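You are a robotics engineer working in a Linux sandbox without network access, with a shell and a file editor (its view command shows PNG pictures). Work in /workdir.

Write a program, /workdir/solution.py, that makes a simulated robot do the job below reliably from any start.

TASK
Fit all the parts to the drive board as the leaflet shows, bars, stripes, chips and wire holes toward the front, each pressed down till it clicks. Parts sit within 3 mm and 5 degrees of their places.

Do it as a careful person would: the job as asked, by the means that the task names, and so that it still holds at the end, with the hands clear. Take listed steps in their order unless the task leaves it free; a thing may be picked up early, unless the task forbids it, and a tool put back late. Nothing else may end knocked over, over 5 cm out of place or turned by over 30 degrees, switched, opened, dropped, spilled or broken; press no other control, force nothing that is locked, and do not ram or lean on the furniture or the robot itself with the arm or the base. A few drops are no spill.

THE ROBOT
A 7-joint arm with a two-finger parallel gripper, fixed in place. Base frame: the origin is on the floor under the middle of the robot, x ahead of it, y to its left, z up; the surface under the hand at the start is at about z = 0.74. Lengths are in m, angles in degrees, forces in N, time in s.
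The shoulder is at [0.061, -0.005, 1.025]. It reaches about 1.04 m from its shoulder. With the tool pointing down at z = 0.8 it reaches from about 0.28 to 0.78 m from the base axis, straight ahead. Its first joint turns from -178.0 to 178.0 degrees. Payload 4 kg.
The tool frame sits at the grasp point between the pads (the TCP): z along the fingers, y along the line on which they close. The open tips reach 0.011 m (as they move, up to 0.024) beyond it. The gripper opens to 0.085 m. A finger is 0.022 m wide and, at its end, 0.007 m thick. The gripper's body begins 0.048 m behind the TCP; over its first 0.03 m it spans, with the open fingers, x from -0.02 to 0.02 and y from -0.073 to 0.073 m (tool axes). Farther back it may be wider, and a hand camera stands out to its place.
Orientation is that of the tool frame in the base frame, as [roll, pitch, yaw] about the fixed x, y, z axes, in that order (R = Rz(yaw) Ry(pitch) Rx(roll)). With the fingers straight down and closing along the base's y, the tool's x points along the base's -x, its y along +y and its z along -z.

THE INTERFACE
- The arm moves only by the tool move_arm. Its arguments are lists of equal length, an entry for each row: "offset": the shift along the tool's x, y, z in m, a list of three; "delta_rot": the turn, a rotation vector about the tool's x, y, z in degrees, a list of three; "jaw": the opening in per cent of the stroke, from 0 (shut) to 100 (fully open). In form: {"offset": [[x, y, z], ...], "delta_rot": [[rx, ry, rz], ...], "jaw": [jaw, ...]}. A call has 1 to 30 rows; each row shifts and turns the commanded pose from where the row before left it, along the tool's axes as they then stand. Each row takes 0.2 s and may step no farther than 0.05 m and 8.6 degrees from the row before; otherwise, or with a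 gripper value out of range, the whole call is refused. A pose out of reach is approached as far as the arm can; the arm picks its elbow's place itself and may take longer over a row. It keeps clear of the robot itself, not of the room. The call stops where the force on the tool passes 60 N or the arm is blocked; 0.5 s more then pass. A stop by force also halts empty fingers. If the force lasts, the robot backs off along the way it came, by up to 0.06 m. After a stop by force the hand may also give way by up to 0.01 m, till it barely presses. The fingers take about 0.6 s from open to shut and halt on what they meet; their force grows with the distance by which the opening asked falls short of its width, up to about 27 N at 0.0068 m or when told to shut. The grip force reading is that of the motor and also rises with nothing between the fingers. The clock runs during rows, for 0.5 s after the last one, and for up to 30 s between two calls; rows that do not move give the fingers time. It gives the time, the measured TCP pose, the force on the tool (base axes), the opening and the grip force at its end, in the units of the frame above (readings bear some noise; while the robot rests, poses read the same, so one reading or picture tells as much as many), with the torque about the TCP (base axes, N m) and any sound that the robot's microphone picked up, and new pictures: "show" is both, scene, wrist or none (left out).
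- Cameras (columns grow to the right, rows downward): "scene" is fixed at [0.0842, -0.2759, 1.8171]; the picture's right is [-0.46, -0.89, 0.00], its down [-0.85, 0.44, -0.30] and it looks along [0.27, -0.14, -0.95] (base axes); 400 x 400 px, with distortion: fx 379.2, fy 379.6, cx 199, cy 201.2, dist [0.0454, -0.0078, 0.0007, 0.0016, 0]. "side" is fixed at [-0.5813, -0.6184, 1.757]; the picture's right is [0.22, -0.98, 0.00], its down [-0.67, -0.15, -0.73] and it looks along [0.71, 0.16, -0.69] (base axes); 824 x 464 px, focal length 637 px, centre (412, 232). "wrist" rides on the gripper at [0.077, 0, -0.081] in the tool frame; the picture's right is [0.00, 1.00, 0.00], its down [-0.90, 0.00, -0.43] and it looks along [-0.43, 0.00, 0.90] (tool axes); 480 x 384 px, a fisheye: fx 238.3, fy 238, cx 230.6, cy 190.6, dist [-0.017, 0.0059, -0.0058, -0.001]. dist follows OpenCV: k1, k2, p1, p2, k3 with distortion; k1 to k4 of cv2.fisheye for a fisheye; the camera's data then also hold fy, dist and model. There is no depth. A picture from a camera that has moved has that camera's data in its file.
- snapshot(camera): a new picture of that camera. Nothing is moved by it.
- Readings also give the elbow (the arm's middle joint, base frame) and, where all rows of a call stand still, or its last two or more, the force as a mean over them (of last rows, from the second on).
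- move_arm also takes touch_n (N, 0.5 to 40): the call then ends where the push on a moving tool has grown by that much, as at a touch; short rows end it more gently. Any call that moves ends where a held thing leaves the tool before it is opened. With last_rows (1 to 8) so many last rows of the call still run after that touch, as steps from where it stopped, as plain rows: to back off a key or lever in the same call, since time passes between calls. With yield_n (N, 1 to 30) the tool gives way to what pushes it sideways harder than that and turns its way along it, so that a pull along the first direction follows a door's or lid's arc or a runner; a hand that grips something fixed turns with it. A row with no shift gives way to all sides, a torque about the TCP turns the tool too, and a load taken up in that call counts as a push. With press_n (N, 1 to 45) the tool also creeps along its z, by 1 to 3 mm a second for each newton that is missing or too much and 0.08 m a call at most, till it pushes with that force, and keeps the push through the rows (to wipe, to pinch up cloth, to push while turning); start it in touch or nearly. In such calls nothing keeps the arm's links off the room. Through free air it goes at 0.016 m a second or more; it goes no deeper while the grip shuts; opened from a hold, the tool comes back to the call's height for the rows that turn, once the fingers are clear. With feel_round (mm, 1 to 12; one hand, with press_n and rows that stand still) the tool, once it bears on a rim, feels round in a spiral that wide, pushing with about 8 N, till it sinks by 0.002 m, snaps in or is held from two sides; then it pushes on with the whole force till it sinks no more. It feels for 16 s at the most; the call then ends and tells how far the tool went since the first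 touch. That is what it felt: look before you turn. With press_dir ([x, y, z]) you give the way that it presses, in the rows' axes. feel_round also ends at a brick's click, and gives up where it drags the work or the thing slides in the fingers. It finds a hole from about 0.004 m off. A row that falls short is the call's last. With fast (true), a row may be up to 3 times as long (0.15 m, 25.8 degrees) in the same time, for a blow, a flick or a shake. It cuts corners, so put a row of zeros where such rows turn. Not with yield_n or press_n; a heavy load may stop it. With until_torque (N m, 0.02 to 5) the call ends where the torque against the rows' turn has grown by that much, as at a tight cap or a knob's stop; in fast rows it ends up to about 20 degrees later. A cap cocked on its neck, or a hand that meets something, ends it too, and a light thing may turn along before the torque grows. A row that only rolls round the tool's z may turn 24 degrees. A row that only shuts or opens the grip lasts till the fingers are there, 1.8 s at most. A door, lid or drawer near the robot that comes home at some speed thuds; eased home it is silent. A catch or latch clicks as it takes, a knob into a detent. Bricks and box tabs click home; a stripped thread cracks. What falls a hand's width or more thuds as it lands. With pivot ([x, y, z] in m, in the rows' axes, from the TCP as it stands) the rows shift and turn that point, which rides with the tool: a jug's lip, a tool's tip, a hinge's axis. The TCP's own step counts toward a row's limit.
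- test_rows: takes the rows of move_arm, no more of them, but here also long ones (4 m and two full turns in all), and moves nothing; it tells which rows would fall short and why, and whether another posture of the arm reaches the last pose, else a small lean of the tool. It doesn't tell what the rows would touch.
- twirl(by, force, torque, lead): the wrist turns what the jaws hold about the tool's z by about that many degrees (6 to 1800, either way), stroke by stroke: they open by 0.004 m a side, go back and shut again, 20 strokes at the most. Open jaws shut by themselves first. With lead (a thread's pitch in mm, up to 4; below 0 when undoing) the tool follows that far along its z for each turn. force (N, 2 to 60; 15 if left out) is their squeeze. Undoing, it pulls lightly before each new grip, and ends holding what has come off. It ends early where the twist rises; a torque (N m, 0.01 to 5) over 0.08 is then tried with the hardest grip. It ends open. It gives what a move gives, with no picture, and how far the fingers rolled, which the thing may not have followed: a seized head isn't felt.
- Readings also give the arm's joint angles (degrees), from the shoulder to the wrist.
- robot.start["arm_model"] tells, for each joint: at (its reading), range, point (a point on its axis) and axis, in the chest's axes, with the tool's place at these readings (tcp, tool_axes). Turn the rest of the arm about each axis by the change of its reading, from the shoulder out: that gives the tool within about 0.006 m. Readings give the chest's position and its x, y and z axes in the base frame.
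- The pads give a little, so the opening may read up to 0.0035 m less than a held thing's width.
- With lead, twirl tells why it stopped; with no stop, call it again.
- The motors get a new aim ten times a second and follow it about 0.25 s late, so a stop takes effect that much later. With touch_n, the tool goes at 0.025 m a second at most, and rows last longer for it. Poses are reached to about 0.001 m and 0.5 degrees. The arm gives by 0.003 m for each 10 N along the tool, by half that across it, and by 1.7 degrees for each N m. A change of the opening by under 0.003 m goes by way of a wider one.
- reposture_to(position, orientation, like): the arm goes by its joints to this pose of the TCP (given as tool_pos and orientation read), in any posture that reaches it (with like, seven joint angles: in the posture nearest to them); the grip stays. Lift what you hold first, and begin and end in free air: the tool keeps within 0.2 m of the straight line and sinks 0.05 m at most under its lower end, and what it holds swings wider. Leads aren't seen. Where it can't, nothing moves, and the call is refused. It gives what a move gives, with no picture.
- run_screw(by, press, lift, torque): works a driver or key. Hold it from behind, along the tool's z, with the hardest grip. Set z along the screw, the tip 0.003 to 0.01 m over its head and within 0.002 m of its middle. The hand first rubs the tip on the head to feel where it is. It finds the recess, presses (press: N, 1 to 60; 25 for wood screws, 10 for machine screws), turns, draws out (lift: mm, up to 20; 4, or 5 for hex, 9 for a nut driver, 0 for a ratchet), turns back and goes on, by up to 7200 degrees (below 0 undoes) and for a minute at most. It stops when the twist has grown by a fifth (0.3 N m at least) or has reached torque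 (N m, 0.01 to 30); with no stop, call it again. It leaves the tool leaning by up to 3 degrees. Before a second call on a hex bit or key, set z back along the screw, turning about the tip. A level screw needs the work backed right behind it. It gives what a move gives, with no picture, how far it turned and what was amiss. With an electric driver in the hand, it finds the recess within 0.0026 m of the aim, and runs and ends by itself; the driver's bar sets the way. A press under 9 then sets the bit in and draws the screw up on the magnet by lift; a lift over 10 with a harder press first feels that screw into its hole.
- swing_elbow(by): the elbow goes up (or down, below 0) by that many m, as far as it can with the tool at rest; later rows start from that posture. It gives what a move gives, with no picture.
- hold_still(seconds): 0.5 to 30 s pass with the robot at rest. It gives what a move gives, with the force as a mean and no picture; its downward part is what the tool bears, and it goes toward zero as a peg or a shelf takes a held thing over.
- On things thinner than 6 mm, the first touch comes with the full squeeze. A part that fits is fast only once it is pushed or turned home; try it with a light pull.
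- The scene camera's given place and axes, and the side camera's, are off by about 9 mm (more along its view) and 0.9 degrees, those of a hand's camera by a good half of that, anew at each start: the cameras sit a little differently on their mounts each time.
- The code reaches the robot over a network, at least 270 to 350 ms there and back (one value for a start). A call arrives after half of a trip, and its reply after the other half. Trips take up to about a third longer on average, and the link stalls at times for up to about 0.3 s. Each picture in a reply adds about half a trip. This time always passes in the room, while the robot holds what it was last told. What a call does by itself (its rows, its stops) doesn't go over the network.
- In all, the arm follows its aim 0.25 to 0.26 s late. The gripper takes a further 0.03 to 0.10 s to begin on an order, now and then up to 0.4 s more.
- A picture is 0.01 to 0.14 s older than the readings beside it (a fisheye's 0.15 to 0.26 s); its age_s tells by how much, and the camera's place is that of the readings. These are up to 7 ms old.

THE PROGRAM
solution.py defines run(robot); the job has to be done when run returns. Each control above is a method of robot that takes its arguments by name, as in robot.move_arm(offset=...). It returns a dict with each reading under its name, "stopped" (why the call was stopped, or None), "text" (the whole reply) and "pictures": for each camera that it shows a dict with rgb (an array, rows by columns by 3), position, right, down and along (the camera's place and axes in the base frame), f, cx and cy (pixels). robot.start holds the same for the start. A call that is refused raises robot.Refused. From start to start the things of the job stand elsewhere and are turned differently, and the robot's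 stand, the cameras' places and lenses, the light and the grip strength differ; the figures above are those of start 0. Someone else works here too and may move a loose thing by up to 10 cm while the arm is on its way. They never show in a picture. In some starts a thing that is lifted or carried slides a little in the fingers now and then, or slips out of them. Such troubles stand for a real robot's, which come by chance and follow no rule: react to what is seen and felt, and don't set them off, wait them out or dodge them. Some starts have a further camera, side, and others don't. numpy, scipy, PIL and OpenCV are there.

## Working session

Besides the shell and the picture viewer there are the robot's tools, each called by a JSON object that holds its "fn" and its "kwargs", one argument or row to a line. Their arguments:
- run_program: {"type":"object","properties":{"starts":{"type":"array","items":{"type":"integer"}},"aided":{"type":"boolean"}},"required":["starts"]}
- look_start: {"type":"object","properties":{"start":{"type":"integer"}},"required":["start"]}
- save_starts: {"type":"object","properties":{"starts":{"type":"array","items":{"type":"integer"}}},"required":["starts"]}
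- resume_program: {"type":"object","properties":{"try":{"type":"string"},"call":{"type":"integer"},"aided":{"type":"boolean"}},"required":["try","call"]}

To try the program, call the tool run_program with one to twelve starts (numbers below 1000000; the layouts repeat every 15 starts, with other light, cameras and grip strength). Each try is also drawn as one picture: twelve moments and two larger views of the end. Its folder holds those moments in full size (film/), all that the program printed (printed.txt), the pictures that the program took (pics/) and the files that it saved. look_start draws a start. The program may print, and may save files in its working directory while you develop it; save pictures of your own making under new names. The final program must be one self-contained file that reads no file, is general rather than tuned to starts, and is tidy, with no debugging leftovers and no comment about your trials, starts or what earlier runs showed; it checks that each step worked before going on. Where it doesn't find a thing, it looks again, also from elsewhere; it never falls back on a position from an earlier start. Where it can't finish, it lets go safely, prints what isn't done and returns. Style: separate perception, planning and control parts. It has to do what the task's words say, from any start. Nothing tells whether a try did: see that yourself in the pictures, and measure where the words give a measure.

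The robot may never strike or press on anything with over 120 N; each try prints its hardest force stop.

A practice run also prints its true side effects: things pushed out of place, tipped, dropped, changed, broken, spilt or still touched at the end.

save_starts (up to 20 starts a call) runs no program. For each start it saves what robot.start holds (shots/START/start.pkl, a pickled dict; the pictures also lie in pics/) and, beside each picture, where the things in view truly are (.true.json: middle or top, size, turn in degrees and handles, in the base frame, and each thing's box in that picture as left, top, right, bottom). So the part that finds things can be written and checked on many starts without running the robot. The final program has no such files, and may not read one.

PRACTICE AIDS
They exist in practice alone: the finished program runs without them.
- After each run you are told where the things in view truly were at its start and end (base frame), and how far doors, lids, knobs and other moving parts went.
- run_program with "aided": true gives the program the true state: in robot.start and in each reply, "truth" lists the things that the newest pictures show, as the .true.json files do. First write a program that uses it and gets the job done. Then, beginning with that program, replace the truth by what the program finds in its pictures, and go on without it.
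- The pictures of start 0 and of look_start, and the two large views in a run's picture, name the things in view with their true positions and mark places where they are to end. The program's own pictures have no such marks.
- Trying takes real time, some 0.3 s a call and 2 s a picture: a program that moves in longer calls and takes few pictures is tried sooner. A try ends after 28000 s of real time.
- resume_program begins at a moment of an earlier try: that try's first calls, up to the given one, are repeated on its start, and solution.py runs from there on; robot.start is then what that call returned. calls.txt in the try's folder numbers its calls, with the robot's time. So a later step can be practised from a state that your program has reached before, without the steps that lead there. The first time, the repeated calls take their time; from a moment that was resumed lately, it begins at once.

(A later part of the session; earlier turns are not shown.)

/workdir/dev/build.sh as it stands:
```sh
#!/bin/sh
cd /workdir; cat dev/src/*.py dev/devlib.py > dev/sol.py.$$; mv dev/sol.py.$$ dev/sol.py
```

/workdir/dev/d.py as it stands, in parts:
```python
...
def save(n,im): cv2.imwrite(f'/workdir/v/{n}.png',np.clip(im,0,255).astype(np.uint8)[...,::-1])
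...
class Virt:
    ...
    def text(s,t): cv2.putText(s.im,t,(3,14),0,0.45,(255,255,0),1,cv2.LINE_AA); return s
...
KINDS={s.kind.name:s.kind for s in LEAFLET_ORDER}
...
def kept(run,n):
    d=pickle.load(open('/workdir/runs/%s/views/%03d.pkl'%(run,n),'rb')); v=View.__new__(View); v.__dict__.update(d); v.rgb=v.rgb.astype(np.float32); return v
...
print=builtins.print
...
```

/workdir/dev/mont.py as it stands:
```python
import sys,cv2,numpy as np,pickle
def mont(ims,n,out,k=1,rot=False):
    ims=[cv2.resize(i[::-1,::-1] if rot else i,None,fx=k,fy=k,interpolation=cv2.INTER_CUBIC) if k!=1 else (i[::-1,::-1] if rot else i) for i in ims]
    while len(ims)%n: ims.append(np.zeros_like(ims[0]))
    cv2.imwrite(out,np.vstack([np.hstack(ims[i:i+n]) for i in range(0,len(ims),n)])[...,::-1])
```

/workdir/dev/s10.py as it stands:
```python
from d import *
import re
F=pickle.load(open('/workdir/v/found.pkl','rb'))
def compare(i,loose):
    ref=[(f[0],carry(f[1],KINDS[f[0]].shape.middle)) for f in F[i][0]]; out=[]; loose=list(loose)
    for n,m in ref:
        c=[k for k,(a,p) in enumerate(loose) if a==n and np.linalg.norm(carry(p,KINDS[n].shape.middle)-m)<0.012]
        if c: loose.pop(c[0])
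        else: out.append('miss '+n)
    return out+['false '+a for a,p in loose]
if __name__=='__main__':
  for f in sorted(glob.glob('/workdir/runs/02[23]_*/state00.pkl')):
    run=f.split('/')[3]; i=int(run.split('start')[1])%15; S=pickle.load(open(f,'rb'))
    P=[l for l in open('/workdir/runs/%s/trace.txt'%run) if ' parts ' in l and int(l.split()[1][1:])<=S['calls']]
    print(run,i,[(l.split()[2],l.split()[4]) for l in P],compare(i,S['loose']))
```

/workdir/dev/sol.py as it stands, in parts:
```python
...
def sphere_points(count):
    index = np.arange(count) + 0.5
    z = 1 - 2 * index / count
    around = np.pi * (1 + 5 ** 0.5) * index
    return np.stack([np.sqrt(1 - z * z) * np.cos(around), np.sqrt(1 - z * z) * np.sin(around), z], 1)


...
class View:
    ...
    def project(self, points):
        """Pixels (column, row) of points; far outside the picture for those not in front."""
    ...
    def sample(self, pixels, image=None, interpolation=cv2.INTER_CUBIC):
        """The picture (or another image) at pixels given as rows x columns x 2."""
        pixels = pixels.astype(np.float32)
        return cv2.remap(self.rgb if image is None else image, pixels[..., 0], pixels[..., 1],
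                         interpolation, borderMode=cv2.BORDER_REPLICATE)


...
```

```bash
cd /workdir; cat dev/d.py dev/m2.py dev/x6.py dev/s11.py dev/devlib.py; ls runs | tail -20; ls dev
```

```text
import sys,pickle,time; sys.path.insert(0,'/workdir/dev')
import os; os.system('sh /workdir/dev/build.sh')
from sol import *
from mont import mont
np.set_printoptions(suppress=True,linewidth=170,precision=3)
def rpy(o): return Rotation.from_euler('xyz',o,degrees=True).as_matrix()
H12=frame(Rotation.from_rotvec([0.42,0.44,0.25],degrees=True).as_matrix(),np.array([-0.52,1.89,0.62])*MM)
B12=frame(turn(Z,-90),(0.557,0.0897,0.74))
def load(p): return pickle.load(open(f'/workdir/runs/{p}/log.pkl','rb'))
def mkview(l,H=H12):
    v=View(l['pictures']['wrist'],frame(rpy(l['orientation']),l['tool_pos']),l['grip_width']); v.pose=v.given@H; return v
def save(n,im): cv2.imwrite(f'/workdir/v/{n}.png',np.clip(im,0,255).astype(np.uint8)[...,::-1])
def rect(v,P,xr,yr,z,res):
    xs=np.arange(xr[0],xr[1],res); ys=np.arange(yr[1],yr[0],-res); A,Bb=np.meshgrid(xs,ys)
    p=carry(P,np.stack([A,Bb,A*0+z],-1)*MM); uv=v.project(p); return v.sample(uv),v.contains(uv)
class Virt:
    def __init__(s,v,P,half=0.032,n=384):
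        z=unit(P-v.eye); x=np.cross(z,Z)
        if np.linalg.norm(x)<0.2: x=-v.pose[:3,0]+z*(z@v.pose[:3,0])
        x=unit(x); y=np.cross(z,x); g=np.linspace(-half,half,n); A,Bb=np.meshgrid(g,g)
        s.im=np.ascontiguousarray(np.clip(v.sample(v.project(P+A[...,None]*x+Bb[...,None]*y)),0,255).astype(np.uint8))
        s.v,s.P,s.x,s.y,s.z,s.half,s.n=v,P,x,y,z,half,n
    def px(s,Q):
        d=Q-s.v.eye; Q=s.v.eye+d*(np.linalg.norm(s.P-s.v.eye)/(d@s.z))[:,None]-s.P
        return (np.stack([Q@s.x,Q@s.y],1)/s.half+1)/2*(s.n-1)
    def dots(s,Q,c=(255,0,255),r=1):
        for p in s.px(Q):
            if np.abs(p).max()<1e4: cv2.circle(s.im,(int(p[0]*16),int(p[1]*16)),int(r*16),c,-1,cv2.LINE_AA,4)
        return s
    def shape(s,sh,pose,c=(255,0,255)):
        i=visible_edges(s.v,sh,pose,()); return s.dots(carry(pose,sh.edges[0][i]),c)
    def text(s,t): cv2.putText(s.im,t,(3,14),0,0.45,(255,255,0),1,cv2.LINE_AA); return s
import glob,json
def survey_log(i): return load(os.path.basename(glob.glob(f'/workdir/runs/009_start{i}')[0] if i<8 else f'010_start{i}'))
def truth(i): return json.load(open(f'/workdir/shots/{i}/pics/000_scene.true.json'))['things']
CAL=pickle.load(open('/workdir/v/cal.pkl','rb'))
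def survey(i):
    B,M=CAL[i]; return B,[mkview(l,M) for l in survey_log(i) if l['tag']!='scene']
def mosaic(V,B,xr,yr,z,res):
    xs=np.arange(xr[0],xr[1],res); ys=np.arange(yr[1],yr[0],-res); A,Bb=np.meshgrid(xs,ys)
    p=carry(B,np.stack([A,Bb,A*0+z],-1)*MM); best=np.zeros(A.shape); im=np.zeros(A.shape+(3,),np.float32)
    for v in V:
        uv=v.project(p); small=p[::6,::6]; ok=v.shows(small.reshape(-1,3)).reshape(small.shape[:2])
        ok=cv2.resize(cv2.erode(ok.astype(np.uint8),np.ones((3,3))),A.shape[::-1],interpolation=0)
        d=v.eye-p; r=np.linalg.norm(d,axis=-1); q=ok*(d[...,2]/r)**4/r
        m=q>best; im[m]=v.sample(uv)[m]; best[m]=q[m]
    return im
FURN=pickle.load(open('/workdir/v/furn.pkl','rb'))
KINDS={s.kind.name:s.kind for s in LEAFLET_ORDER}
TN={'three-way connector':'3-way connector','two-way connector':'2-way connector','four-way connector':'4-way connector','cube relay':'relay'}
def world(i):
    B,V=survey(i); T,Lf=FURN[i]; things=[(BOARD,B),*[(TRAYS[k],T[k]) for k in T],(LEAFLET,Lf)]
    for v in V: balance(v,B,things)
    return B,V,things
def tr(i): return [(KINDS[TN.get(t['name'],t['name'])],t) for t in truth(i)]
def errs(kind,p,t):
    tilt=angle_between(p[:3,2],Z); yaw=heading(p[:3,0]); per=180 if kind.symmetric else 360
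    return np.linalg.norm(carry(p,kind.shape.middle)-t['centre'])*1000,tilt-t.get('tilt',0),(yaw-t['yaw']+per/2)%per-per/2
def scene_of(i):
    F=pickle.load(open('/workdir/v/found.pkl','rb')); B,V=survey(i); sc=Scene(B); sc.map_furniture(V)
    sc.loose=[Sighting(KINDS[f[0]],f[1],0,f[2],f[3]) for f in F[i][0]]
    return sc,Kinematics(pickle.load(open(f'/workdir/shots/{i}/start.pkl','rb'))),V
def kept(run,n):
    d=pickle.load(open('/workdir/runs/%s/views/%03d.pkl'%(run,n),'rb')); v=View.__new__(View); v.__dict__.update(d); v.rgb=v.rgb.astype(np.float32); return v
sys.tracebacklimit=-6 if False else 8
import builtins, sol
print=builtins.print
sol.print=builtins.print
sol.trace=lambda *a: builtins.print(*[round(x,2) if isinstance(x,float) else x for x in a])
import sys, cv2, numpy as np, pickle
ims=[]
for a in sys.argv[1:]:
    run,i=a.split(':')
    im=np.ascontiguousarray(pickle.load(open(f'/workdir/runs/{run}/views/{int(i):03d}.pkl','rb'))['rgb'][...,::-1]); cv2.putText(im,a,(5,20),0,0.6,(0,255,255),2); ims.append(im)
while len(ims)%3: ims.append(ims[0]*0)
cv2.imwrite('/workdir/v/a.png',np.vstack([np.hstack(ims[k:k+3]) for k in range(0,len(ims),3)]))

import traceback
def truly(job, name):
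    for t in job.arm.reply.get('truth', []) if isinstance(job.arm.reply.get('truth'), list) else job.arm.reply.get('truth', {}).get('things', []):
        if name.split()[0] in t['name'] and 'card' in t['name']: trace('TRUTH', {k: v for k, v in t.items() if k not in ('box', 'handles')})

def drop(job, seat, place, lean, yaw, height):
    part = job.choose(seat); views = job.inspect(part)
    job.failed_grasps.clear()
    t = job.planner(part, seat).direct(); trace('take', describe_transfer(t))
    job.pick(t, views)
    ter = job.scene.terrain()
    spot = free_spot(job.scene, ter, job.kinematics) if place is None else carry(job.scene.board, place)
    goals = [frame(turn(Z, yaw + k) @ turn(X, lean), spot + height * Z) @ inverse(job.load.grip) for k in (0, 180, 90, -90)]
    job.travel([g for g in goals if job.kinematics.strains([g])[0] < 3][0])
    job.arm.set_jaw(job.arm.opening + 0.025); job.arm.shift(0.04 * Z, 0.02); job.arm.set_jaw(0)
    try: job.check_load()
    except Setback: pass
    truly(job, seat.kind.name)

def recover(job, seat):
    job.failed_grasps.clear()
    for _ in range(6):
        try:
            job.put_aside()
            part = job.choose(seat); views = job.inspect(part); truly(job, seat.kind.name)
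            if part.pose[2, 2] > 0.97: trace('RECOVERED'); return True
            p = job.planner(part, seat); p.direct = lambda p=p: p.cheapest(p.grasps, p.seats, p.seat_costs + 50, p.seat_gaps, True)
            t = p.best(); trace('plan', describe_transfer(t))
            if np.isinf(t.cost): job.search(part); continue
            job.pick(t, views); job.put_down(t)
        except Setback as e: trace('>> Setback', e)
    trace('LOST'); return False

def run(robot):
    global JOB
    JOB = job = Job(Counted(robot))
    job.survey(); save_state(job, 'state00.pkl')
    rnd = np.random.default_rng(int(abs(robot.start['tool_pos'][1]) * 1e4) + int(np.asarray(robot.start['pictures']['scene']['rgb']).sum()) % 1000)
    ok = {11: True, 12: True}
    for k, (place, lean, h) in enumerate([(None, 25, 0.02), (None, -25, 0.02), ((-0.3, -0.03, 0), -25, 0.07), ((0.3, 0.0, 0), 25, 0.07), ((0.03, 0.02, 0), -15, 0.09), (None, 15, 0.09)]):
        n = 11 + (k + k // 2) % 2; seat = LEAFLET_ORDER[n]
        if not ok[n] or job.arm.reply['t'] > 1500: continue
        trace('===== drop', k, seat.kind.name, place, lean)
        try:
            drop(job, seat, place, lean, rnd.uniform(0, 360), h); ok[n] = recover(job, seat)
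        except Exception: trace('CRASH', traceback.format_exc(limit=-3))
    job.finish()
from s10 import *
from multiprocessing import Pool
def one(run):
    i=int(run.split('start')[1])%15
    S=pickle.load(open('/workdir/runs/%s/state00.pkl'%run,'rb')); sc=make_scene(S)
    V=[kept(run,k) for k in range(15)]
    for v in V: v.pose=v.given@S['mount']; balance(v,sc.board,sc.furniture)
    log=[]; orig=sol.__dict__.setdefault('_fp',sol.fit_part)
    ref=[(f[0],carry(f[1],KINDS[f[0]].shape.middle)) for f in F[i][0]]
    def spy(kind,near,place,*a):
        s=orig(kind,near,place,*a)
        if s:
            d=[(np.linalg.norm(m-s.middle),n) for n,m in ref]; true=any(x<0.008 and n==kind.name for x,n in d)
            log.append((run[9:],kind.name,true,s.colour,s.edges,s.score,1/(8+sum(np.linalg.norm(v.eye-place)**-2 for v in near)),len(near),min(d),(carry(inverse(sc.board),s.middle)/MM).round()))
        return s
    sol.fit_part=spy
    found=sol.find_parts([s.kind for s in LEAFLET_ORDER],V,sc.furniture,sc.ground)
    return run,compare(i,[(p.kind.name,p.pose) for p in found]),log
if __name__=='__main__':
    runs=[f.split('/')[3] for f in sorted(glob.glob('/workdir/runs/%s/state00.pkl'%(sys.argv[2] if len(sys.argv)>2 else '02[23]_*')))]
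    R=Pool(2).map(one,runs,1); pickle.dump(R,open('/workdir/v/%s.pkl'%sys.argv[1],'wb'))
    print(len(R),[r[:2] for r in R if r[1]])


# ---- dev only ----
import pickle, time, os, json
np.set_printoptions(suppress=True, linewidth=200, precision=1)
KEPT = []
JOB = None
def trace(*a):
    t = JOB.arm.reply['t'] if JOB else 0
    with open('trace.txt', 'a') as f: print('%6.1f c%d v%d' % (t, CALLS[0], len(KEPT) - 1), *[round(x, 2) if isinstance(x, float) else x for x in a], file=f)
def keep(view):
    if JOB is None: return
    d = dict(view.__dict__); d['rgb'] = view.rgb.astype(np.uint8)
    d['scene'] = scene_state(JOB); KEPT.append(0)
    os.makedirs('views', exist_ok=True); pickle.dump(d, open('views/%03d.pkl' % (len(KEPT) - 1), 'wb'))
def scene_state(job):
    s = job.scene
    return dict(board=s.board, trays=s.trays, tall=[(None if sh is LEAFLET else sh.solids[0].corners, p) for sh, p in s.tall],
                loose=[(p.kind.name, p.pose) for p in s.loose], fitted=[LEAFLET_ORDER.index(x) for x in s.fitted],
                load=job.load and (job.load.part.kind.name, job.load.grip, job.load.width))
def offset(a, b, axes, about):
    return '%s%s' % ((carry(a, about) - carry(b, about)) @ axes / MM, rotvec(a[:3, :3] @ b[:3, :3].T) @ axes)
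def describe(s, part, scene):
    if s is None: return None
    return 'at %s tilt %.0f%s col %.2f edge %.2f top %.0f front %.0f moved %s' % (np.round(carry(inverse(scene.board), s.middle) / MM), angle_between(s.pose[:3, 2], Z),
        ' flat' * getattr(s, 'flat', 0), s.colour, s.edges, s.sure_of_top, s.sure_of_front, offset(s.pose, part.pose, np.eye(3), s.kind.shape.middle))
def describe_transfer(t):
    lean = lambda T: angle_between(T[:3, 2], -Z) * (1 if T[2, 0] > 0 else -1)
    return '%s %s w%.0f lean %.0f>%.0f gaps %.1f %.1f cost %.1f %s' % (t.part.kind.name, 'rough' if t.rough else 'xyz'[np.abs(t.grasp[:3, 1]).argmax()], t.width / MM,
        lean(t.part.pose @ t.grasp), lean(t.goal @ t.grasp), t.pick_gap / MM, t.drop_gap / MM, t.cost, 'FINAL' * int(t.final))
USUAL = ('t', 'tool_pos', 'orientation', 'force', 'wrist_torque', 'grip_width', 'gripper_force', 'joint angles', 'elbow', 'chest position', 'chest axes', 'mean force')
def extra(reply): return [l for l in reply['text'].splitlines() if l.split(':')[0] not in USUAL and not l.startswith('stopped in')]
CALLS = [0]
class Counted:
    def __init__(s, r): s.r = r; s.start = r.start; s.Refused = r.Refused
    def __getattr__(s, n):
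        def call(**k):
            CALLS[0] += 1
            try: reply = getattr(s.r, n)(**k)
            except s.Refused as e:
                with open('replies.txt', 'a') as f: print(CALLS[0], n, 'REFUSED', e, file=f)
                raise
            with open('replies.txt', 'a') as f: print(CALLS[0], n, {a: (b if a not in ('offset', 'delta_rot', 'jaw') else len(b)) for a, b in k.items()}, ' | '.join(l for l in reply['text'].splitlines() if not l.startswith(('chest', 'elbow', 'joints allow'))), file=f)
            return reply
        return call
_print = print
def print(*a, **k):
    if 'file' not in k: trace('>>', *a)
    else: _print(*a, **k)
def save_state(job, name):
    pickle.dump(dict(scene_state(job), bare=job.scene.bare, mount=job.mount, camera=job.camera, gain=job.gain, calls=CALLS[0], start={k: v for k, v in job.robot.start.items()},
                     aim=job.arm.aim, jaw=job.arm.jaw), open(name, 'wb'))
def make_scene(d):
    kinds = {s.kind.name: s.kind for s in LEAFLET_ORDER}
    tall = [(LEAFLET if c is None else Shape([Solid(c[:len(c) // 2, :2] / MM, 0, 330, 'clutter')]), p) for c, p in d['tall']]
    s = Scene(d['board'], d['trays'], tall, d.get('bare'), [Sighting(kinds[n], p, 0, 1, 1) for n, p in d['loose']], [LEAFLET_ORDER[i] for i in d['fitted']])
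    s.ground = Terrain(s.board).adding(s.furniture)
    return s
def resumed(robot, run, state, view=None):
    global JOB
    S = pickle.load(open('/workdir/runs/%s/state%02d.pkl' % (run, state), 'rb'))
    c = Counted(robot); now = dict(robot.start); c.start = dict(S['start'])
    JOB = job = Job(c)
    job.arm.note(now); job.arm.aim = job.arm.pose; job.arm.jaw = min(job.arm.opening, STROKE)
    if view is not None: S.update(pickle.load(open('/workdir/runs/%s/views/%03d.pkl' % (run, view), 'rb'))['scene'])
    job.scene, job.mount, job.camera, job.gain = make_scene(S), S['mount'], S['camera'], S['gain']
    return job
023_start239
024_start1000
024_start1001
024_start1002
024_start1003
024_start1004
024_start1005
024_start1006
024_start1007
024_start1008
024_start1009
025_start1007
026_start1002
026_start1003
026_start1007
026_start1009
027_start1000
027_start1003
027_start1007
027_start1008
a1.py
b1.py
b2.py
ba0.py
ba1.py
ba2.py
base.py
build.sh
c1.py
c2.py
c3.py
camu.py
crop.py
d.py
devlib.py
ed.py
ex1.py
f1.py
final.py
fitc.py
gt.py
h1.py
h2.py
h3.py
h4.py
h5.py
h6.py
h7.py
h9.py
k1.py
k2.py
k3.py
k4.py
k5.py
l1.py
l2.py
m1.py
m2.py
m3.py
m4.py
m5.py
m6.py
m7.py
meas.py
mk.sh
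mont.py
n1.py
n2.py
p1.py
p2.py
pl.py
px.py
q1.py
q2.py
q3.py
q4.py
q5.py
s10.py
s11.py
s12.py
s2.py
s3.py
s9.py
sol.py
src
sumrun.py
t1.py
t10.py
t11.py
t12.py
t2.py
t3.py
t4.py
t5.py
t6.py
t7.out
t7.py
t8.py
t9.py
v1.py
v2.py
v3.py
v4.py
v9.py
x1.py
x2.py
x3.py
x4.py
x5.py
x6.py
```

```bash
cd /workdir; cat dev/src/70_grasps.py dev/src/55_scene.py
```

```text
# =============================================================================
# Planning: grasps and regrasps
# =============================================================================

PAD_HALF = 11 * MM
STEEPEST_LEAN = 62
ROOM = [(6 * MM, 3, 0.0), (4 * MM, 2, 0.4), (2.5 * MM, 2, 0.9), (2 * MM, 1, 2.0)]  # gap, margin (mm), cost
REGRASP_COST, PINCH_COST = 3.0, 3.0


@functools.lru_cache(256)
def hand_points(opening):
    """Points on the fingers, on the rest of the gripper, and on the camera and the wrist."""
    solids = hand_shape(opening).solids
    slim = [solids[index] for index in (0, 1, 2, 7)]
    fingers, gripper = Shape(slim, spacing=4), Shape([solid for solid in solids if solid not in slim], spacing=14)
    return [np.float32(np.vstack(points)) for points in (
        (fingers.corners, fingers.edges[0]), (gripper.corners, gripper.edges[0]), (WRIST.corners, WRIST.edges[0]))]


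def contact(points, areas, pads):
    """For pads (side, depth) that close along -y: where each meets the points; the patch's area, middle and radius."""
    outside = np.maximum(np.abs(points[:, 0] - pads[:, :1]) - PAD_HALF, points[:, 2] - pads[:, 1:])
    level = np.where(outside < 1.5 * MM, points[:, 1], -1).max(1)
    under = (outside < -0.7 * MM) & (points[:, 2] - pads[:, 1:] > -0.035) & (points[:, 1] > level[:, None] - 0.4 * MM)
    weights = under * areas
    area = weights.sum(1) + 1e-12
    middle = weights @ points[:, ::2] / area[:, None]
    spread = weights @ np.sum(points[:, ::2] ** 2, 1) / area - np.sum(middle ** 2, 1)
    return level, area, middle, np.sqrt(np.maximum(spread, 1e-12))


@functools.lru_cache
def skin(shape):
    """Close points on the shape's faces, with their normals and areas."""
    return shape.surface(1.1 * MM)[:3]


class Grasps:
    """Ways of holding a kind of part: tool poses in its frame, with widths and weaknesses.

    Each comes with its lever: how strongly a push along the pins would twist the part in
    the fingers. Rough grasps may pinch edges and pins; they only serve to shift a part.
    """

    PADS = np.array(list(itertools.product(range(-16, 17, 4), np.arange(-12, 16, 1.5)))) * MM

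    def __init__(self, kind, directions, rough=False):
        self.kind, self.rough = kind, rough
        rows = [row for closing, approach in directions
                for row in self.along(np.stack([np.cross(closing, approach), closing, approach], 1))]
        rows += [row for up, _ in kind.rests if kind.lies_flat(up) and not rough for row in self.by_edges(up)]
        self.poses, self.widths, self.weaknesses, self.levers = map(np.array, zip(*rows))
        self.families = np.unique(self.poses[:, :3, :3].round(3) + 0.0, axis=0, return_inverse=True)[1].ravel()

    def along(self, axes):
        """The useful grasps with the tool's axes as given, and with the tool turned half round."""
        points, normals, areas = skin(self.kind.shape)
        points, facing, sides = (points - self.kind.hub) @ axes, normals @ axes[:, 1], []
        for side in (1, -1):
            near = side * facing > 0.3
            bearing = areas * (self.rough | (side * facing > 0.98))
            sides.append(contact(points[near] * (1, side, 1), bearing[near], self.PADS))
        level, area, middle, radius = map(np.array, zip(*sides))
        skew, off_centre = np.linalg.norm([middle[0] - middle[1], middle.mean(0)], axis=-1)
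        if self.rough:
            radius = radius.max(0) + MM
            weakness = 3 * MM / radius + 3 * MM ** 2 / area.min(0) + (skew / (radius + 0.2 * level.sum(0))) ** 2
            weakness += 0.2 * (off_centre / radius) ** 2
        else:
            radius = radius.min(0)
            weakness = 4 * MM / radius + 25 * MM ** 2 / area.min(0) + (skew ** 2 + 0.1 * off_centre ** 2) / radius ** 2
        weakness += np.abs(self.PADS[:, 0]) / 0.06
        deepest = np.where(weakness < 7, weakness, np.inf).reshape(9, -1)
        better = deepest < np.minimum.accumulate(np.c_[np.full(9, np.inf), deepest[:, :-1]], 1) - 0.05
        rows = []
        for index in np.flatnonzero(better):
            (side, depth), width = self.PADS[index], level[:, index].sum()
            origin = self.kind.hub + axes @ (side, level[0, index] - width / 2, depth - finger_reach(width))
            centre = self.kind.hub + axes[:, ::2] @ middle[:, index].mean(0)
            lever = abs(centre @ np.cross(axes[:, 1], Z)) / radius[index]
            rows += [(frame(axes * flip, origin), round(width, 3), weakness[index], lever) for flip in (1, (-1, -1, 1))]
        return rows

    def by_edges(self, up):
        """For a card that lies flat: leaning grasps of its side edges, with the pads' corners near the ground."""
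        corners = self.kind.shape.corners
        width, lengthwise = np.ptp(corners[:, 0]), np.sign(up[1]) * np.cross(X, up)
        for lean, level, height in itertools.product(np.radians([37.5, 45, 52.5]), range(18, 36, 4), (1.2, 2.4)):
            approach, across = -np.cos(lean) * up - np.sin(lean) * lengthwise, np.sin(lean) * up - np.cos(lean) * lengthwise
            corner = level * MM * lengthwise + ((corners @ up).min() + height * MM) * up
            origin = corner + PAD_HALF * across - finger_reach(width) * approach
            for closing in (X, -X):
                axes = np.stack([np.cross(closing, approach), closing, approach], 1)
                yield frame(axes, origin), round(width, 3), 5 + level / 10 + height / 2, 1.0


@functools.lru_cache
def firm_grasps(kind):
    """Grasps across two flat faces."""
    axes = turns(Z, np.arange(0, 180, 15)) @ X if kind is CAN else (X, Y)
    return Grasps(kind, [(closing, approach) for closing in axes
                         for approach in turns(closing, np.arange(0, 360, 7.5)) @ Z])


def rough_grasps(part):
    """Level pinches from all sides of the part as it lies."""
    back = part.pose[:3, :3].T
    return Grasps(part.kind, [(back @ closing, back @ approach) for closing in turns(Z, np.arange(0, 180, 7.5)) @ X
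                              for approach in turns(closing, np.arange(-60, 61, 15)) @ -Z], rough=True)


def fingers_fit(terrain, tools, width, gap, margin):
    """Whether the fingers have room to come along the tool's axis with a gap to the part, and to close."""
    closed, opened = hand_points(width)[0], hand_points(round(width + 2 * gap, 3))[0]
    fits = np.ones(len(tools), bool)
    for points in (closed[:16], closed, opened, opened - 0.012 * Z):
        fits[fits] = terrain.lowest(tools[fits], points, margin) > 0.9 * MM
    return fits


def room_costs(terrain, tools, width):
    """What the lack of room round the hand costs at each tool pose (infinity: none), and the gap to open by."""
    costs, gaps = np.full(len(tools), np.inf), np.zeros(len(tools))
    _, gripper, wrist = hand_points(round(width + 2 * ROOM[0][0], 3))
    index = np.arange(len(tools))
    for gap, margin, cost in ROOM:
        fits = fingers_fit(terrain, tools[index], width, gap, margin)
        clear = index[fits]
        clear = clear[terrain.lowest(tools[clear], wrist, 14) > 8 * MM]
        clear = clear[terrain.lowest(tools[clear], gripper, 6) > 5 * MM]
        costs[clear], gaps[clear] = cost, gap
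        index = index[~fits]
    return costs, gaps


def grasp_costs(grasps, pose, terrain, kinematics):
    """What each grasp costs with the part at the pose (infinity: impossible), and the gap to open by."""
    costs, gaps = np.full(len(grasps.poses), np.inf), np.zeros(len(grasps.poses))
    _, skew, down = (pose[2, :3] @ grasps.poses[:, :3, :3]).T
    lean = np.degrees(np.arccos(np.clip(-down, -1, 1)))
    index = np.flatnonzero((lean < STEEPEST_LEAN) & (np.abs(skew) < 0.8))
    _, first, family = np.unique(grasps.families[index], return_index=True, return_inverse=True)
    strain = np.full(len(costs), np.inf)
    tools = pose @ grasps.poses[index[first]]
    strain[index] = np.maximum(kinematics.strains(tools), kinematics.strains(frame(None, 0.06 * Z) @ tools))[family]
    for width in np.unique(grasps.widths[index]):
        index = np.flatnonzero(np.isfinite(strain) & (grasps.widths == width))
        costs[index], gaps[index] = room_costs(terrain, pose @ grasps.poses[index], width)
    return costs + 0.6 * strain + 0.7 * (lean / 60) ** 2 + 3 * skew ** 2, gaps


@dataclass
class Transfer:
    """One move of a part: the grasp (the tool in the part's frame), where it goes, and the gaps at both ends."""
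    part: Sighting
    grasp: np.ndarray
    width: float
    rough: bool
    goal: np.ndarray
    final: bool
    pick_gap: float
    drop_gap: float
    cost: float


def cheaper(first, second):
    return second if second.cost < first.cost else first


def seat_poses(scene, seat):
    pose = scene.board @ seat.pose
    return [pose, pose @ HALF_TURN] if seat.kind.symmetric else [pose]


def seat_error(scene, seat, pose):
    """How far a part's underside is beside and above its seat, and by how much the part is turned."""
    error = min((inverse(goal) @ pose for goal in seat_poses(scene, seat)), key=lambda each: -np.trace(each))
    return np.hypot(*error[:2, 3]), error[2, 3], apart(error, np.eye(4))[1]


def stands_in(scene, seat, pose):
    """Whether a part is the right way round and has its pins in the socket."""
    aside, above, angle = seat_error(scene, seat, pose)
    return aside < 3 * MM and -3 * MM < above < 0.8 * seat.kind.pin_length and angle < 20


def seat_covered(terrain, seat):
    """Whether something lies where the part's body is to go."""
    footprint = plane_grid(*(seat.kind.shape.high[:2] - MM), 2 * MM)
    return terrain.clearance(carry(terrain.board @ seat.pose, footprint)).min() < -5 * MM


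def pressing_pose(scene, kinematics, top):
    """The easiest pose of the tool with the tips of the shut fingers on a point."""
    tools = np.array([frame(pointing_down(around), top + finger_reach(0) * Z) for around in range(0, 360, 15)])
    room = scene.terrain().lowest(frame(None, 8 * MM * Z) @ tools, np.vstack(hand_points(0)), 3)
    return tools[np.argmin(np.minimum(kinematics.strains(tools), 50) - np.minimum(room, 5 * MM) / MM)]


def upright_grasp(part, kinematics):
    """The transfer, to nowhere, that takes a standing part from above with the finger tips on the ground."""
    body = part.kind.solids[0].corners
    width, ground = np.ptp(body[:, 1]), carry(part.pose, body)[:, 2].min()
    tools = [frame(pointing_down(heading(part.pose[:3, 0]) + around), (*part.middle[:2], ground + finger_reach(width)))
             for around in (0, 180)]
    grasp = inverse(part.pose) @ tools[kinematics.strains(tools).argmin()]
    return Transfer(part, grasp, width, False, part.pose, False, 4 * MM, 4 * MM, 0)


def squeezed(grip, grasp):
    """A part's pose in the tool's frame once the closing fingers have squared and centred it."""
    rotation = aligning(grip[:3, :3] @ grasp[:3, 1], Y) @ grip[:3, :3]
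    return frame(rotation, carry(grip, grasp[:3, 3]) * (1, 0, 1) - rotation @ grasp[:3, 3])


def rocking_steps(terrain, tool, width):
    """The angles by which to rock the tool to the one side and the other, the roomier side first."""
    points = np.vstack(hand_points(round(width, 3))[1:])
    return sorted((4, -4), key=lambda angle: -terrain.lowest(rocked(tool, width, 7 * angle)[None], points, 6)[0])


def rocked(tool, width, angle):
    """The tool tipped sideways over the outer edge of a finger tip."""
    edge = carry(tool, (0, np.sign(angle) * (width / 2 + 7.5 * MM), finger_reach(width)))
    return nudged(tool, np.r_[0, 0, 0, np.radians(angle) * tool[:3, 0]], edge)


def free_spot(scene, terrain, kinematics):
    """A place on the bare bench with room round it and within easy reach."""
    grid = carry(scene.board, plane_grid(*MAP_HALF, MAP_CELL))
    room = ndimage.distance_transform_edt(terrain.clearance(grid, 3) > -MM) * MAP_CELL
    room = np.minimum(room, ndimage.distance_transform_edt(scene.bare) * MAP_CELL + 0.06)
    reach = np.linalg.norm((grid - kinematics.shoulder)[..., :2], axis=-1)
    merit = np.minimum(room, 0.11) - 0.25 * np.abs(reach - 0.47)
    return grid[np.unravel_index(np.where(scene.bare, merit, -np.inf).argmax(), merit.shape)]


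def perches(part, scene, terrain, kinematics, turned_over):
    """Poses in which the part can be put down to take it anew: as it lies, or also on its other sides."""
    kind = part.kind
    spot = free_spot(scene, terrain, kinematics)
    rotations = [part.pose[:3, :3]]
    if turned_over:
        rotations += [aligning(up, Z) for up, tipping in kind.rests
                      if (tipping > 10 or up @ X > 0.99) and up @ Z > -0.5]
    poses = [settled(kind, frame(rotation, spot - rotation @ kind.hub), terrain) for rotation in rotations]
    poses = [pose for number, pose in enumerate(poses) if not number or pose[2, :3] @ poses[0][2, :3] < 0.999]
    if kind is CAN and turned_over:
        pockets = [carry(scene.trays[side], np.array([x, y, TRAY_TOP]) * MM) for side in scene.trays
                   for x, y, *size in TRAY_POCKETS[side] if 16 < min(size) and max(size) < 20]
        ring = 0.018 * turns(Z, np.arange(0, 360, 30)) @ X
        poses += [frame(None, pocket) for pocket in pockets if terrain.clearance(pocket + ring, 4).min() > -MM]
    return [nudged(pose, np.radians([0, 0, 0, 0, 0, yaw]), carry(pose, kind.hub))
            for pose in poses for yaw in range(0, 360, 30)]


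def tray_slots(kind, scene, terrain):
    """The poses in which a card can stand in the empty slots of the trays."""
    slots = [scene.trays[side] @ frame(None, np.array([x, y, TRAY_TOP]) * MM) for side in scene.trays
             for x, y, length, _ in TRAY_POCKETS[side] if kind.thin and length > 36]
    footprint = plane_grid(0.022, 0.006, 2 * MM)
    return [pose for slot in slots if terrain.clearance(carry(slot, footprint), 3).min() > -MM
            for pose in (slot, slot @ HALF_TURN)]


class Planner:
    """Finds the first move of the cheapest way to bring a part to its seat."""

    def __init__(self, scene, kinematics, part, seat, failed=()):
        self.scene, self.kinematics, self.part, self.failed = scene, kinematics, part, failed
        self.terrain = scene.terrain(without=[part])
        self.grasps = firm_grasps(part.kind)
        self.seats = seat_poses(scene, seat)
        costs, self.seat_gaps = self.table(self.grasps, self.seats)
        lean = np.arccos(np.clip(-self.grasps.poses[:, 2, 2], -1, 1))
        self.seat_costs = costs + 0.5 * self.grasps.levers ** 2 + lean ** 2
        if seat_covered(self.terrain, seat):
            self.seat_costs[:] = np.inf

    def table(self, grasps, poses):
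        """The costs and the gaps, with a row for each pose of the part and a column for each grasp."""
        return np.stack([np.float32(grasp_costs(grasps, pose, self.terrain, self.kinematics)) for pose in poses], 1)

    def cheapest(self, grasps, goals, costs, gaps, final):
        picks, pick_gaps = grasp_costs(grasps, self.part.pose, self.terrain, self.kinematics)
        for tool in self.failed:
            picks += 2 * (np.einsum("nij,ij->n", (self.part.pose @ grasps.poses)[:, :3, :3], tool[:3, :3]) > 2.9)
        totals = picks + grasps.weaknesses + costs
        goal, index = np.unravel_index(totals.argmin(), totals.shape)
        return Transfer(self.part, grasps.poses[index], grasps.widths[index], grasps.rough, goals[goal], final,
                        pick_gaps[index], gaps[goal, index], totals[goal, index])

    def direct(self):
        return self.cheapest(self.grasps, self.seats, self.seat_costs, self.seat_gaps, True)

    def by_perch(self):
        goals = perches(self.part, self.scene, self.terrain, self.kinematics, turned_over=True)
        goals += tray_slots(self.part.kind, self.scene, self.terrain)
        places, gaps = self.table(self.grasps, goals)
        ahead = self.seat_costs.min(0)
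        for _ in range(3):
            self.onward = REGRASP_COST + (places + self.grasps.weaknesses + ahead).min(1, keepdims=True)
            ahead = np.minimum(ahead, (places + self.onward).min(0))
        return self.cheapest(self.grasps, goals, places + self.onward, gaps, False)

    def by_pinch(self):
        grasps = rough_grasps(self.part)
        goals = perches(self.part, self.scene, self.terrain, self.kinematics, turned_over=False)
        places, gaps = self.table(grasps, goals)
        return self.cheapest(grasps, goals, places + self.onward[:len(goals)] + PINCH_COST, gaps, False)

    def aside(self):
        """The best transfer to the free spot, wherever the part is to go later."""
        self.onward = np.zeros((12, 1))
        goals = perches(self.part, self.scene, self.terrain, self.kinematics, turned_over=False)
        transfer = self.cheapest(self.grasps, goals, *self.table(self.grasps, goals), False)
        return transfer if transfer.cost < PINCH_COST + 4 else cheaper(transfer, self.by_pinch())

    def best(self):
        """The best transfer; its cost is infinite if there is none."""
        transfer = self.direct()
        if transfer.cost > REGRASP_COST + 3:
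            transfer = cheaper(transfer, self.by_perch())
            if transfer.cost > self.onward.min() + PINCH_COST + 2:
                transfer = cheaper(transfer, self.by_pinch())
        return transfer


def obstacle(scene, kinematics, part, seat):
    """The loose part that is best moved to get at this part or at its seat, or None."""
    places = np.array([part.middle, (scene.board @ seat.pose)[:3, 3]])
    others = {other: np.linalg.norm(places - other.middle, axis=1).min() for other in scene.loose if other is not part}
    movable = [other for other in sorted(others, key=others.get)[:4]
               if others[other] < 0.13 and np.isfinite(Planner(scene, kinematics, other, seat).aside().cost)]
    for other in movable:
        without = dataclasses.replace(scene, loose=[each for each in scene.loose if each is not other])
        if np.isfinite(Planner(without, kinematics, part, seat).best().cost):
            return other
    return movable[0] if movable else None


def way_down(scene, kinematics, part, grip, width):
    """The transfer that puts a held part down with the least trouble; a card is best kept in a slot."""
    terrain = scene.terrain()
    slots = tray_slots(part.kind, scene, terrain)
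    goals = np.array(slots + perches(part, scene, terrain, kinematics, turned_over=True))
    tools = goals @ inverse(grip)
    lack = [np.maximum(MM - terrain.lowest(tools, points, 5), 0) for points in hand_points(round(width, 3))]
    costs = np.minimum(kinematics.strains(tools), 50) + sum(lack) / MM + 3 * (1 + tools[:, 2, 2])
    costs[len(slots):] += 3
    return Transfer(part, inverse(grip), width, True, goals[costs.argmin()], False, 0, ROOM[0][0], costs.min())


@dataclass
class Scene:
    """What is known to be where."""
    board: np.ndarray
    trays: dict = field(default_factory=dict)
    tall: list = field(default_factory=list)
    bare: np.ndarray = None
    loose: list = field(default_factory=list)
    fitted: list = field(default_factory=list)
    ground: Terrain = None

    def __post_init__(self):
        if self.ground is None:
            guesses = [(UNCHARTED, self.board)]
            self.ground = Terrain(self.board).adding(self.furniture + guesses)

    @property
    def furniture(self):
        return [(BOARD, self.board), *[(TRAYS[side], pose) for side, pose in self.trays.items()], *self.tall]

    def parts(self, without=()):
        return ([(seat.kind.shape, self.board @ seat.pose) for seat in self.fitted]
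                + [(part.kind.shape, part.pose) for part in self.loose if part not in without])

    def things(self, without=()):
        return self.furniture + self.parts(without)

    def terrain(self, without=()):
        return self.ground.adding(self.parts(without))

    def empty_seats(self):
        return [seat for seat in LEAFLET_ORDER if seat not in self.fitted]

    def loose_of(self, kind):
        return [part for part in self.loose if part.kind is kind]

    def unseen(self):
        """The kind of each part that is neither fitted nor known to lie anywhere."""
        kinds = [seat.kind for seat in self.empty_seats()]
        for part in self.loose:
            kinds.remove(part.kind)
        return kinds

    def avoid(self, point):
        """Takes the bench round a point for not bare."""
        grid = carry(self.board, plane_grid(*MAP_HALF, MAP_CELL))
        self.bare &= np.linalg.norm((grid - point)[..., :2], axis=-1) > 0.06

    def map_furniture(self, views):
        for view in views:
            balance(view, self.board, self.furniture)
        self.trays, self.tall = locate_trays(views, self.board), locate_tall_things(views, self.board)
        for view in views:
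            balance(view, self.board, self.furniture)
        self.ground = Terrain(self.board).adding(self.furniture)
        bench = material_map(views, self.board, "bench", 0).max(0).filled(0) > 0.5
        self.bare = ndimage.binary_erosion(ndimage.binary_closing(bench, iterations=8), iterations=12)
```

```bash
cd /workdir; for s in 1000 1003 1007 1008; do echo == $s; grep -n "drop\|TRUTH\|lost\|parts" runs/027_start$s/trace.txt | head -24 | cut -c1-220; done; cat dev/s10.py
```

```text
== 1000
3:  93.8 c61 v14 parts 19 of 19 sought ['film capacitor', 'film capacitor', 'red fuse', 'blue fuse']
4:  93.8 c61 v14 ===== drop 0 red card None 25
12: 175.8 c89 v17 lost None [ 0.  -0.5  0.8] 0.0
13: 200.7 c103 v20 parts 18 of 19 sought ['red card']
14: 200.7 c103 v20 TRUTH {'name': 'red card', 'centre': [0.026, -0.494, 0.743], 'size': [0.04, 0.007, 0.047], 'yaw': 1.0, 'tilt': 91, 'foot_top_z': [0.739, 0.747]}
15: 256.1 c143 v30 parts 18 of 19 sought ['red card']
16: 332.4 c195 v43 parts 18 of 19 sought ['red card']
17: 390.6 c235 v53 parts 18 of 19 sought ['red card']
18: 464.4 c287 v66 parts 18 of 19 sought ['red card']
23:    parts = self.candidates(seat.kind)
28: 464.4 c287 v66 ===== drop 1 purple card None -25
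36: 518.5 c314 v69 lost None [ 0.  -0.5  0.8] 0.0
37: 538.0 c327 v72 parts 18 of 19 sought ['red card', 'purple card']
38: 538.0 c327 v72 TRUTH {'name': 'purple card', 'centre': [0.027, -0.443, 0.743], 'size': [0.04, 0.007, 0.047], 'yaw': -8.0, 'tilt': 94, 'foot_top_z': [0.737, 0.748]}
42: 565.6 c340 v75 TRUTH {'name': 'purple card', 'centre': [0.027, -0.443, 0.743], 'size': [0.04, 0.007, 0.047], 'yaw': -8.0, 'tilt': 94, 'foot_top_z': [0.737, 0.748]}
52: 617.8 c371 v78 TRUTH {'name': 'purple card', 'centre': [0.022, -0.468, 0.747], 'size': [0.04, 0.007, 0.047], 'yaw': -97.0, 'tilt': 93, 'foot_top_z': [0.738, 0.756]}
59: 645.0 c388 v79 lost stopped in row 7: the held thing left the tool; the commanded pose is now the measured one [ 0.1 -0.5  0.8] 0.0
60: 664.6 c401 v82 parts 18 of 19 sought ['red card', 'purple card']
64: 679.3 c409 v84 TRUTH {'name': 'purple card', 'centre': [0.147, -0.448, 0.743], 'size': [0.04, 0.007, 0.047], 'yaw': 110.0, 'tilt': 94, 'foot_top_z': [0.737, 0.748]}
81: 764.5 c458 v88 TRUTH {'name': 'purple card', 'centre': [0.319, -0.587, 0.774], 'size': [0.04, 0.007, 0.047], 'yaw': -135.0, 'tilt': 0, 'foot_top_z': [0.751, 0.798]}
83: 764.5 c458 v88 ===== drop 2 purple card (-0.3, -0.03, 0) -25
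91: 808.9 c485 v91 lost None [ 0.6 -0.2  0.9] 0.0
92: 828.5 c498 v94 parts 18 of 19 sought ['red card', 'purple card']
93: 828.5 c498 v94 TRUTH {'name': 'purple card', 'centre': [0.654, -0.131, 0.761], 'size': [0.04, 0.007, 0.047], 'yaw': -8.0, 'tilt': 94, 'foot_top_z': [0.755, 0.766]}
== 1003
3:  92.9 c61 v14 parts 19 of 19 sought ['film capacitor', 'film capacitor', 'red fuse', 'blue fuse']
4:  92.9 c61 v14 ===== drop 0 red card None 25
12: 169.9 c88 v17 lost None [ 0.3 -0.4  0.8] 0.0
13: 194.3 c102 v20 parts 18 of 19 sought ['red card']
14: 194.3 c102 v20 TRUTH {'name': 'red card', 'centre': [0.347, -0.4, 0.743], 'size': [0.04, 0.007, 0.047], 'yaw': 67.0, 'tilt': 91, 'foot_top_z': [0.739, 0.747]}
15: 249.2 c142 v30 parts 18 of 19 sought ['red card']
16: 322.9 c194 v43 parts 18 of 19 sought ['red card']
17: 380.1 c234 v53 parts 18 of 19 sought ['red card']
18: 454.9 c286 v66 parts 18 of 19 sought ['red card']
23:    parts = self.candidates(seat.kind)
28: 454.9 c286 v66 ===== drop 1 purple card None -25
36: 511.9 c314 v69 lost None [ 0.3 -0.4  0.8] 0.2
37: 540.7 c328 v72 parts 18 of 19 sought ['red card', 'purple card']
38: 540.7 c328 v72 TRUTH {'name': 'purple card', 'centre': [0.311, -0.371, 0.743], 'size': [0.04, 0.007, 0.047], 'yaw': 36.0, 'tilt': 94, 'foot_top_z': [0.737, 0.749]}
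41: 558.0 c336 v74 TRUTH {'name': 'purple card', 'centre': [0.311, -0.371, 0.743], 'size': [0.04, 0.007, 0.047], 'yaw': 36.0, 'tilt': 94, 'foot_top_z': [0.737, 0.749]}
52: 609.5 c368 v78 TRUTH {'name': 'purple card', 'centre': [0.327, -0.387, 0.748], 'size': [0.04, 0.007, 0.047], 'yaw': 126.0, 'tilt': 100, 'foot_top_z': [0.737, 0.759]}
68: 691.6 c414 v82 TRUTH {'name': 'purple card', 'centre': [0.573, 0.23, 0.774], 'size': [0.04, 0.007, 0.047], 'yaw': -91.0, 'tilt': 0, 'foot_top_z': [0.751, 0.798]}
70: 691.6 c414 v82 ===== drop 2 purple card (-0.3, -0.03, 0) -25
78: 735.8 c441 v85 lost None [0.5 0.3 0.9] 0.0
79: 755.3 c454 v88 parts 18 of 19 sought ['red card', 'purple card']
80: 755.3 c454 v88 TRUTH {'name': 'purple card', 'centre': [0.552, 0.269, 0.761], 'size': [0.04, 0.007, 0.047], 'yaw': -41.0, 'tilt': 94, 'foot_top_z': [0.755, 0.766]}
83: 772.9 c463 v90 TRUTH {'name': 'purple card', 'centre': [0.552, 0.269, 0.761], 'size': [0.04, 0.007, 0.047], 'yaw': -41.0, 'tilt': 94, 'foot_top_z': [0.755, 0.766]}
94: 828.9 c495 v94 TRUTH {'name': 'purple card', 'centre': [0.316, -0.392, 0.746], 'size': [0.04, 0.007, 0.047], 'yaw': -72.0, 'tilt': 85, 'foot_top_z': [0.739, 0.753]}
110: 903.4 c540 v98 TRUTH {'name': 'purple card', 'centre': [0.591, -0.29, 0.774], 'size': [0.04, 0.007, 0.047], 'yaw': -89.0, 'tilt': 0, 'foot_top_z': [0.751, 0.798]}
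== 1007
3:  94.2 c62 v14 parts 19 of 19 sought ['film capacitor', 'film capacitor', 'red fuse', 'blue fuse']
4:  94.2 c62 v14 ===== drop 0 red card None 25
12: 174.1 c90 v17 lost None [0.5 0.  0.8] 0.0
13: 193.7 c103 v20 parts 18 of 19 sought ['red card']
14: 193.7 c103 v20 TRUTH {'name': 'red card', 'centre': [0.552, 0.047, 0.743], 'size': [0.04, 0.007, 0.047], 'yaw': 80.0, 'tilt': 91, 'foot_top_z': [0.739, 0.747]}
15: 252.1 c143 v30 parts 18 of 19 sought ['red card']
16: 323.1 c195 v43 parts 18 of 19 sought ['red card']
17: 376.9 c235 v53 parts 18 of 19 sought ['red card']
18: 447.6 c287 v66 parts 18 of 19 sought ['red card']
23:    parts = self.candidates(seat.kind)
28: 447.6 c287 v66 ===== drop 1 purple card None -25
36: 496.1 c314 v69 lost None [0.5 0.  0.8] 0.0
37: 515.2 c327 v72 parts 18 of 19 sought ['red card', 'purple card']
38: 515.2 c327 v72 TRUTH {'name': 'purple card', 'centre': [0.526, 0.031, 0.747], 'size': [0.04, 0.007, 0.047], 'yaw': -171.0, 'tilt': 94, 'foot_top_z': [0.737, 0.757]}
41: 528.8 c335 v74 TRUTH {'name': 'purple card', 'centre': [0.526, 0.031, 0.747], 'size': [0.04, 0.007, 0.047], 'yaw': -171.0, 'tilt': 94, 'foot_top_z': [0.737, 0.757]}
50: 563.9 c358 v77 TRUTH {'name': 'purple card', 'centre': [0.527, 0.033, 0.747], 'size': [0.04, 0.007, 0.047], 'yaw': -170.0, 'tilt': 94, 'foot_top_z': [0.737, 0.757]}
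58: 597.1 c379 v80 TRUTH {'name': 'purple card', 'centre': [0.528, 0.033, 0.747], 'size': [0.04, 0.007, 0.047], 'yaw': -170.0, 'tilt': 94, 'foot_top_z': [0.737, 0.757]}
66: 636.7 c400 v83 TRUTH {'name': 'purple card', 'centre': [0.521, 0.035, 0.746], 'size': [0.04, 0.007, 0.047], 'yaw': -172.0, 'tilt': 94, 'foot_top_z': [0.737, 0.755]}
76: 681.4 c427 v87 TRUTH {'name': 'purple card', 'centre': [0.524, 0.035, 0.746], 'size': [0.04, 0.007, 0.047], 'yaw': -172.0, 'tilt': 94, 'foot_top_z': [0.737, 0.755]}
85: 718.1 c450 v90 TRUTH {'name': 'purple card', 'centre': [0.526, 0.036, 0.746], 'size': [0.04, 0.007, 0.047], 'yaw': -171.0, 'tilt': 94, 'foot_top_z': [0.737, 0.754]}
93: 741.1 c464 v91 ===== drop 3 red card (0.3, 0.0, 0) 25
94: 800.7 c506 v101 parts 18 of 19 sought ['red card']
95: 872.6 c558 v114 parts 18 of 19 sought ['red card']
96: 926.5 c598 v124 parts 18 of 19 sought ['red card']
== 1008
3: 107.8 c62 v14 parts 19 of 19 sought ['film capacitor', 'film capacitor', 'red fuse', 'blue fuse']
4: 107.8 c62 v14 ===== drop 0 red card None 25
12: 185.9 c89 v17 lost None [ 0.  -0.5  0.8] 0.0
13: 211.8 c103 v20 parts 18 of 19 sought ['red card']
14: 211.8 c103 v20 TRUTH {'name': 'red card', 'centre': [0.025, -0.499, 0.743], 'size': [0.04, 0.007, 0.047], 'yaw': -6.0, 'tilt': 91, 'foot_top_z': [0.739, 0.747]}
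15: 271.9 c143 v30 parts 18 of 19 sought ['red card']
16: 351.3 c195 v43 parts 18 of 19 sought ['red card']
17: 410.3 c235 v53 parts 18 of 19 sought ['red card']
18: 487.5 c287 v66 parts 18 of 19 sought ['red card']
23:    parts = self.candidates(seat.kind)
28: 487.5 c287 v66 ===== drop 1 purple card None -25
36: 547.6 c315 v69 lost None [ 0.  -0.5  0.8] 0.0
37: 576.7 c329 v72 parts 18 of 19 sought ['red card', 'purple card']
38: 576.7 c329 v72 TRUTH {'name': 'purple card', 'centre': [0.031, -0.436, 0.743], 'size': [0.04, 0.007, 0.047], 'yaw': -9.0, 'tilt': 94, 'foot_top_z': [0.737, 0.748]}
41: 592.7 c337 v74 TRUTH {'name': 'purple card', 'centre': [0.031, -0.436, 0.743], 'size': [0.04, 0.007, 0.047], 'yaw': -9.0, 'tilt': 94, 'foot_top_z': [0.737, 0.748]}
52: 649.5 c370 v78 TRUTH {'name': 'purple card', 'centre': [0.022, -0.469, 0.747], 'size': [0.04, 0.007, 0.047], 'yaw': -98.0, 'tilt': 94, 'foot_top_z': [0.738, 0.756]}
61: 691.2 c393 v81 TRUTH {'name': 'purple card', 'centre': [0.021, -0.47, 0.747], 'size': [0.04, 0.007, 0.047], 'yaw': -98.0, 'tilt': 94, 'foot_top_z': [0.738, 0.756]}
70: 736.2 c417 v84 TRUTH {'name': 'purple card', 'centre': [0.02, -0.472, 0.747], 'size': [0.04, 0.007, 0.047], 'yaw': -98.0, 'tilt': 94, 'foot_top_z': [0.738, 0.756]}
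79: 775.5 c440 v87 TRUTH {'name': 'purple card', 'centre': [0.017, -0.476, 0.747], 'size': [0.04, 0.007, 0.047], 'yaw': -105.0, 'tilt': 94, 'foot_top_z': [0.738, 0.756]}
88: 816.5 c463 v90 TRUTH {'name': 'purple card', 'centre': [0.016, -0.477, 0.746], 'size': [0.04, 0.007, 0.047], 'yaw': -105.0, 'tilt': 90, 'foot_top_z': [0.74, 0.752]}
98: 852.6 c486 v92 ===== drop 3 red card (0.3, 0.0, 0) 25
99: 911.3 c527 v102 parts 18 of 19 sought ['red card']
100: 990.0 c579 v115 parts 18 of 19 sought ['red card']
101:1048.3 c619 v125 parts 18 of 19 sought ['red card']
from d import *
import re
F=pickle.load(open('/workdir/v/found.pkl','rb'))
def compare(i,loose):
    ref=[(f[0],carry(f[1],KINDS[f[0]].shape.middle)) for f in F[i][0]]; out=[]; loose=list(loose)
    for n,m in ref:
        c=[k for k,(a,p) in enumerate(loose) if a==n and np.linalg.norm(carry(p,KINDS[n].shape.middle)-m)<0.012]
        if c: loose.pop(c[0])
        else: out.append('miss '+n)
    return out+['false '+a for a,p in loose]
if __name__=='__main__':
  for f in sorted(glob.glob('/workdir/runs/02[23]_*/state00.pkl')):
    run=f.split('/')[3]; i=int(run.split('start')[1])%15; S=pickle.load(open(f,'rb'))
    P=[l for l in open('/workdir/runs/%s/trace.txt'%run) if ' parts ' in l and int(l.split()[1][1:])<=S['calls']]
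    print(run,i,[(l.split()[2],l.split()[4]) for l in P],compare(i,S['loose']))
```

```bash
cd /workdir/dev; cat > r1.py <<'EOF'
from d import *
T={1000:([0.026,-0.494,0.743],1),1003:([0.347,-0.4,0.743],67),1007:([0.552,0.047,0.743],80),1008:([0.025,-0.499,0.743],-6)}
K=KINDS['red card']; ims=[]
for s,(c,yaw) in T.items():
    for n in (18,19,20):
        v=kept('027_start%d'%s,n)
        ims.append(Virt(v,np.array(c),0.036,300).text('%d %d'%(s,n)).im)
        px=v.project(np.array(c)[None]+0.004*sphere_points(30)*(1,1,0))
        print(s,n,(v.sample(px[None])[0]*v.gain).mean(0).round(),v.gain)
save('a',np.vstack([np.hstack(ims[k:k+6]) for k in (0,6)]))
EOF
OMP_NUM_THREADS=1 python3 r1.py 2>&1 | tail -20 | cut -c1-200
```

```text
1000 18 [131.  55.  49.] [1.04  1.028 0.965]
1000 19 [141.  57.  51.] [1.093 1.077 1.013]
1000 20 [138.  75.  71.] [0.977 0.975 0.92 ]
1003 18 [136.  60.  54.] [1.122 1.122 1.132]
1003 19 [145.  67.  61.] [0.901 0.902 0.91 ]
1003 20 [150.  81.  76.] [1.001 1.006 1.017]
1007 18 [132.  54.  48.] [0.789 0.802 0.742]
1007 19 [145.  79.  75.] [0.756 0.773 0.715]
1007 20 [147.  83.  78.] [0.761 0.783 0.727]
1008 18 [140.  73.  67.] [0.839 0.875 0.913]
1008 19 [139.  55.  47.] [0.786 0.821 0.855]
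1008 20 [137.  67.  62.] [0.801 0.836 0.872]
```

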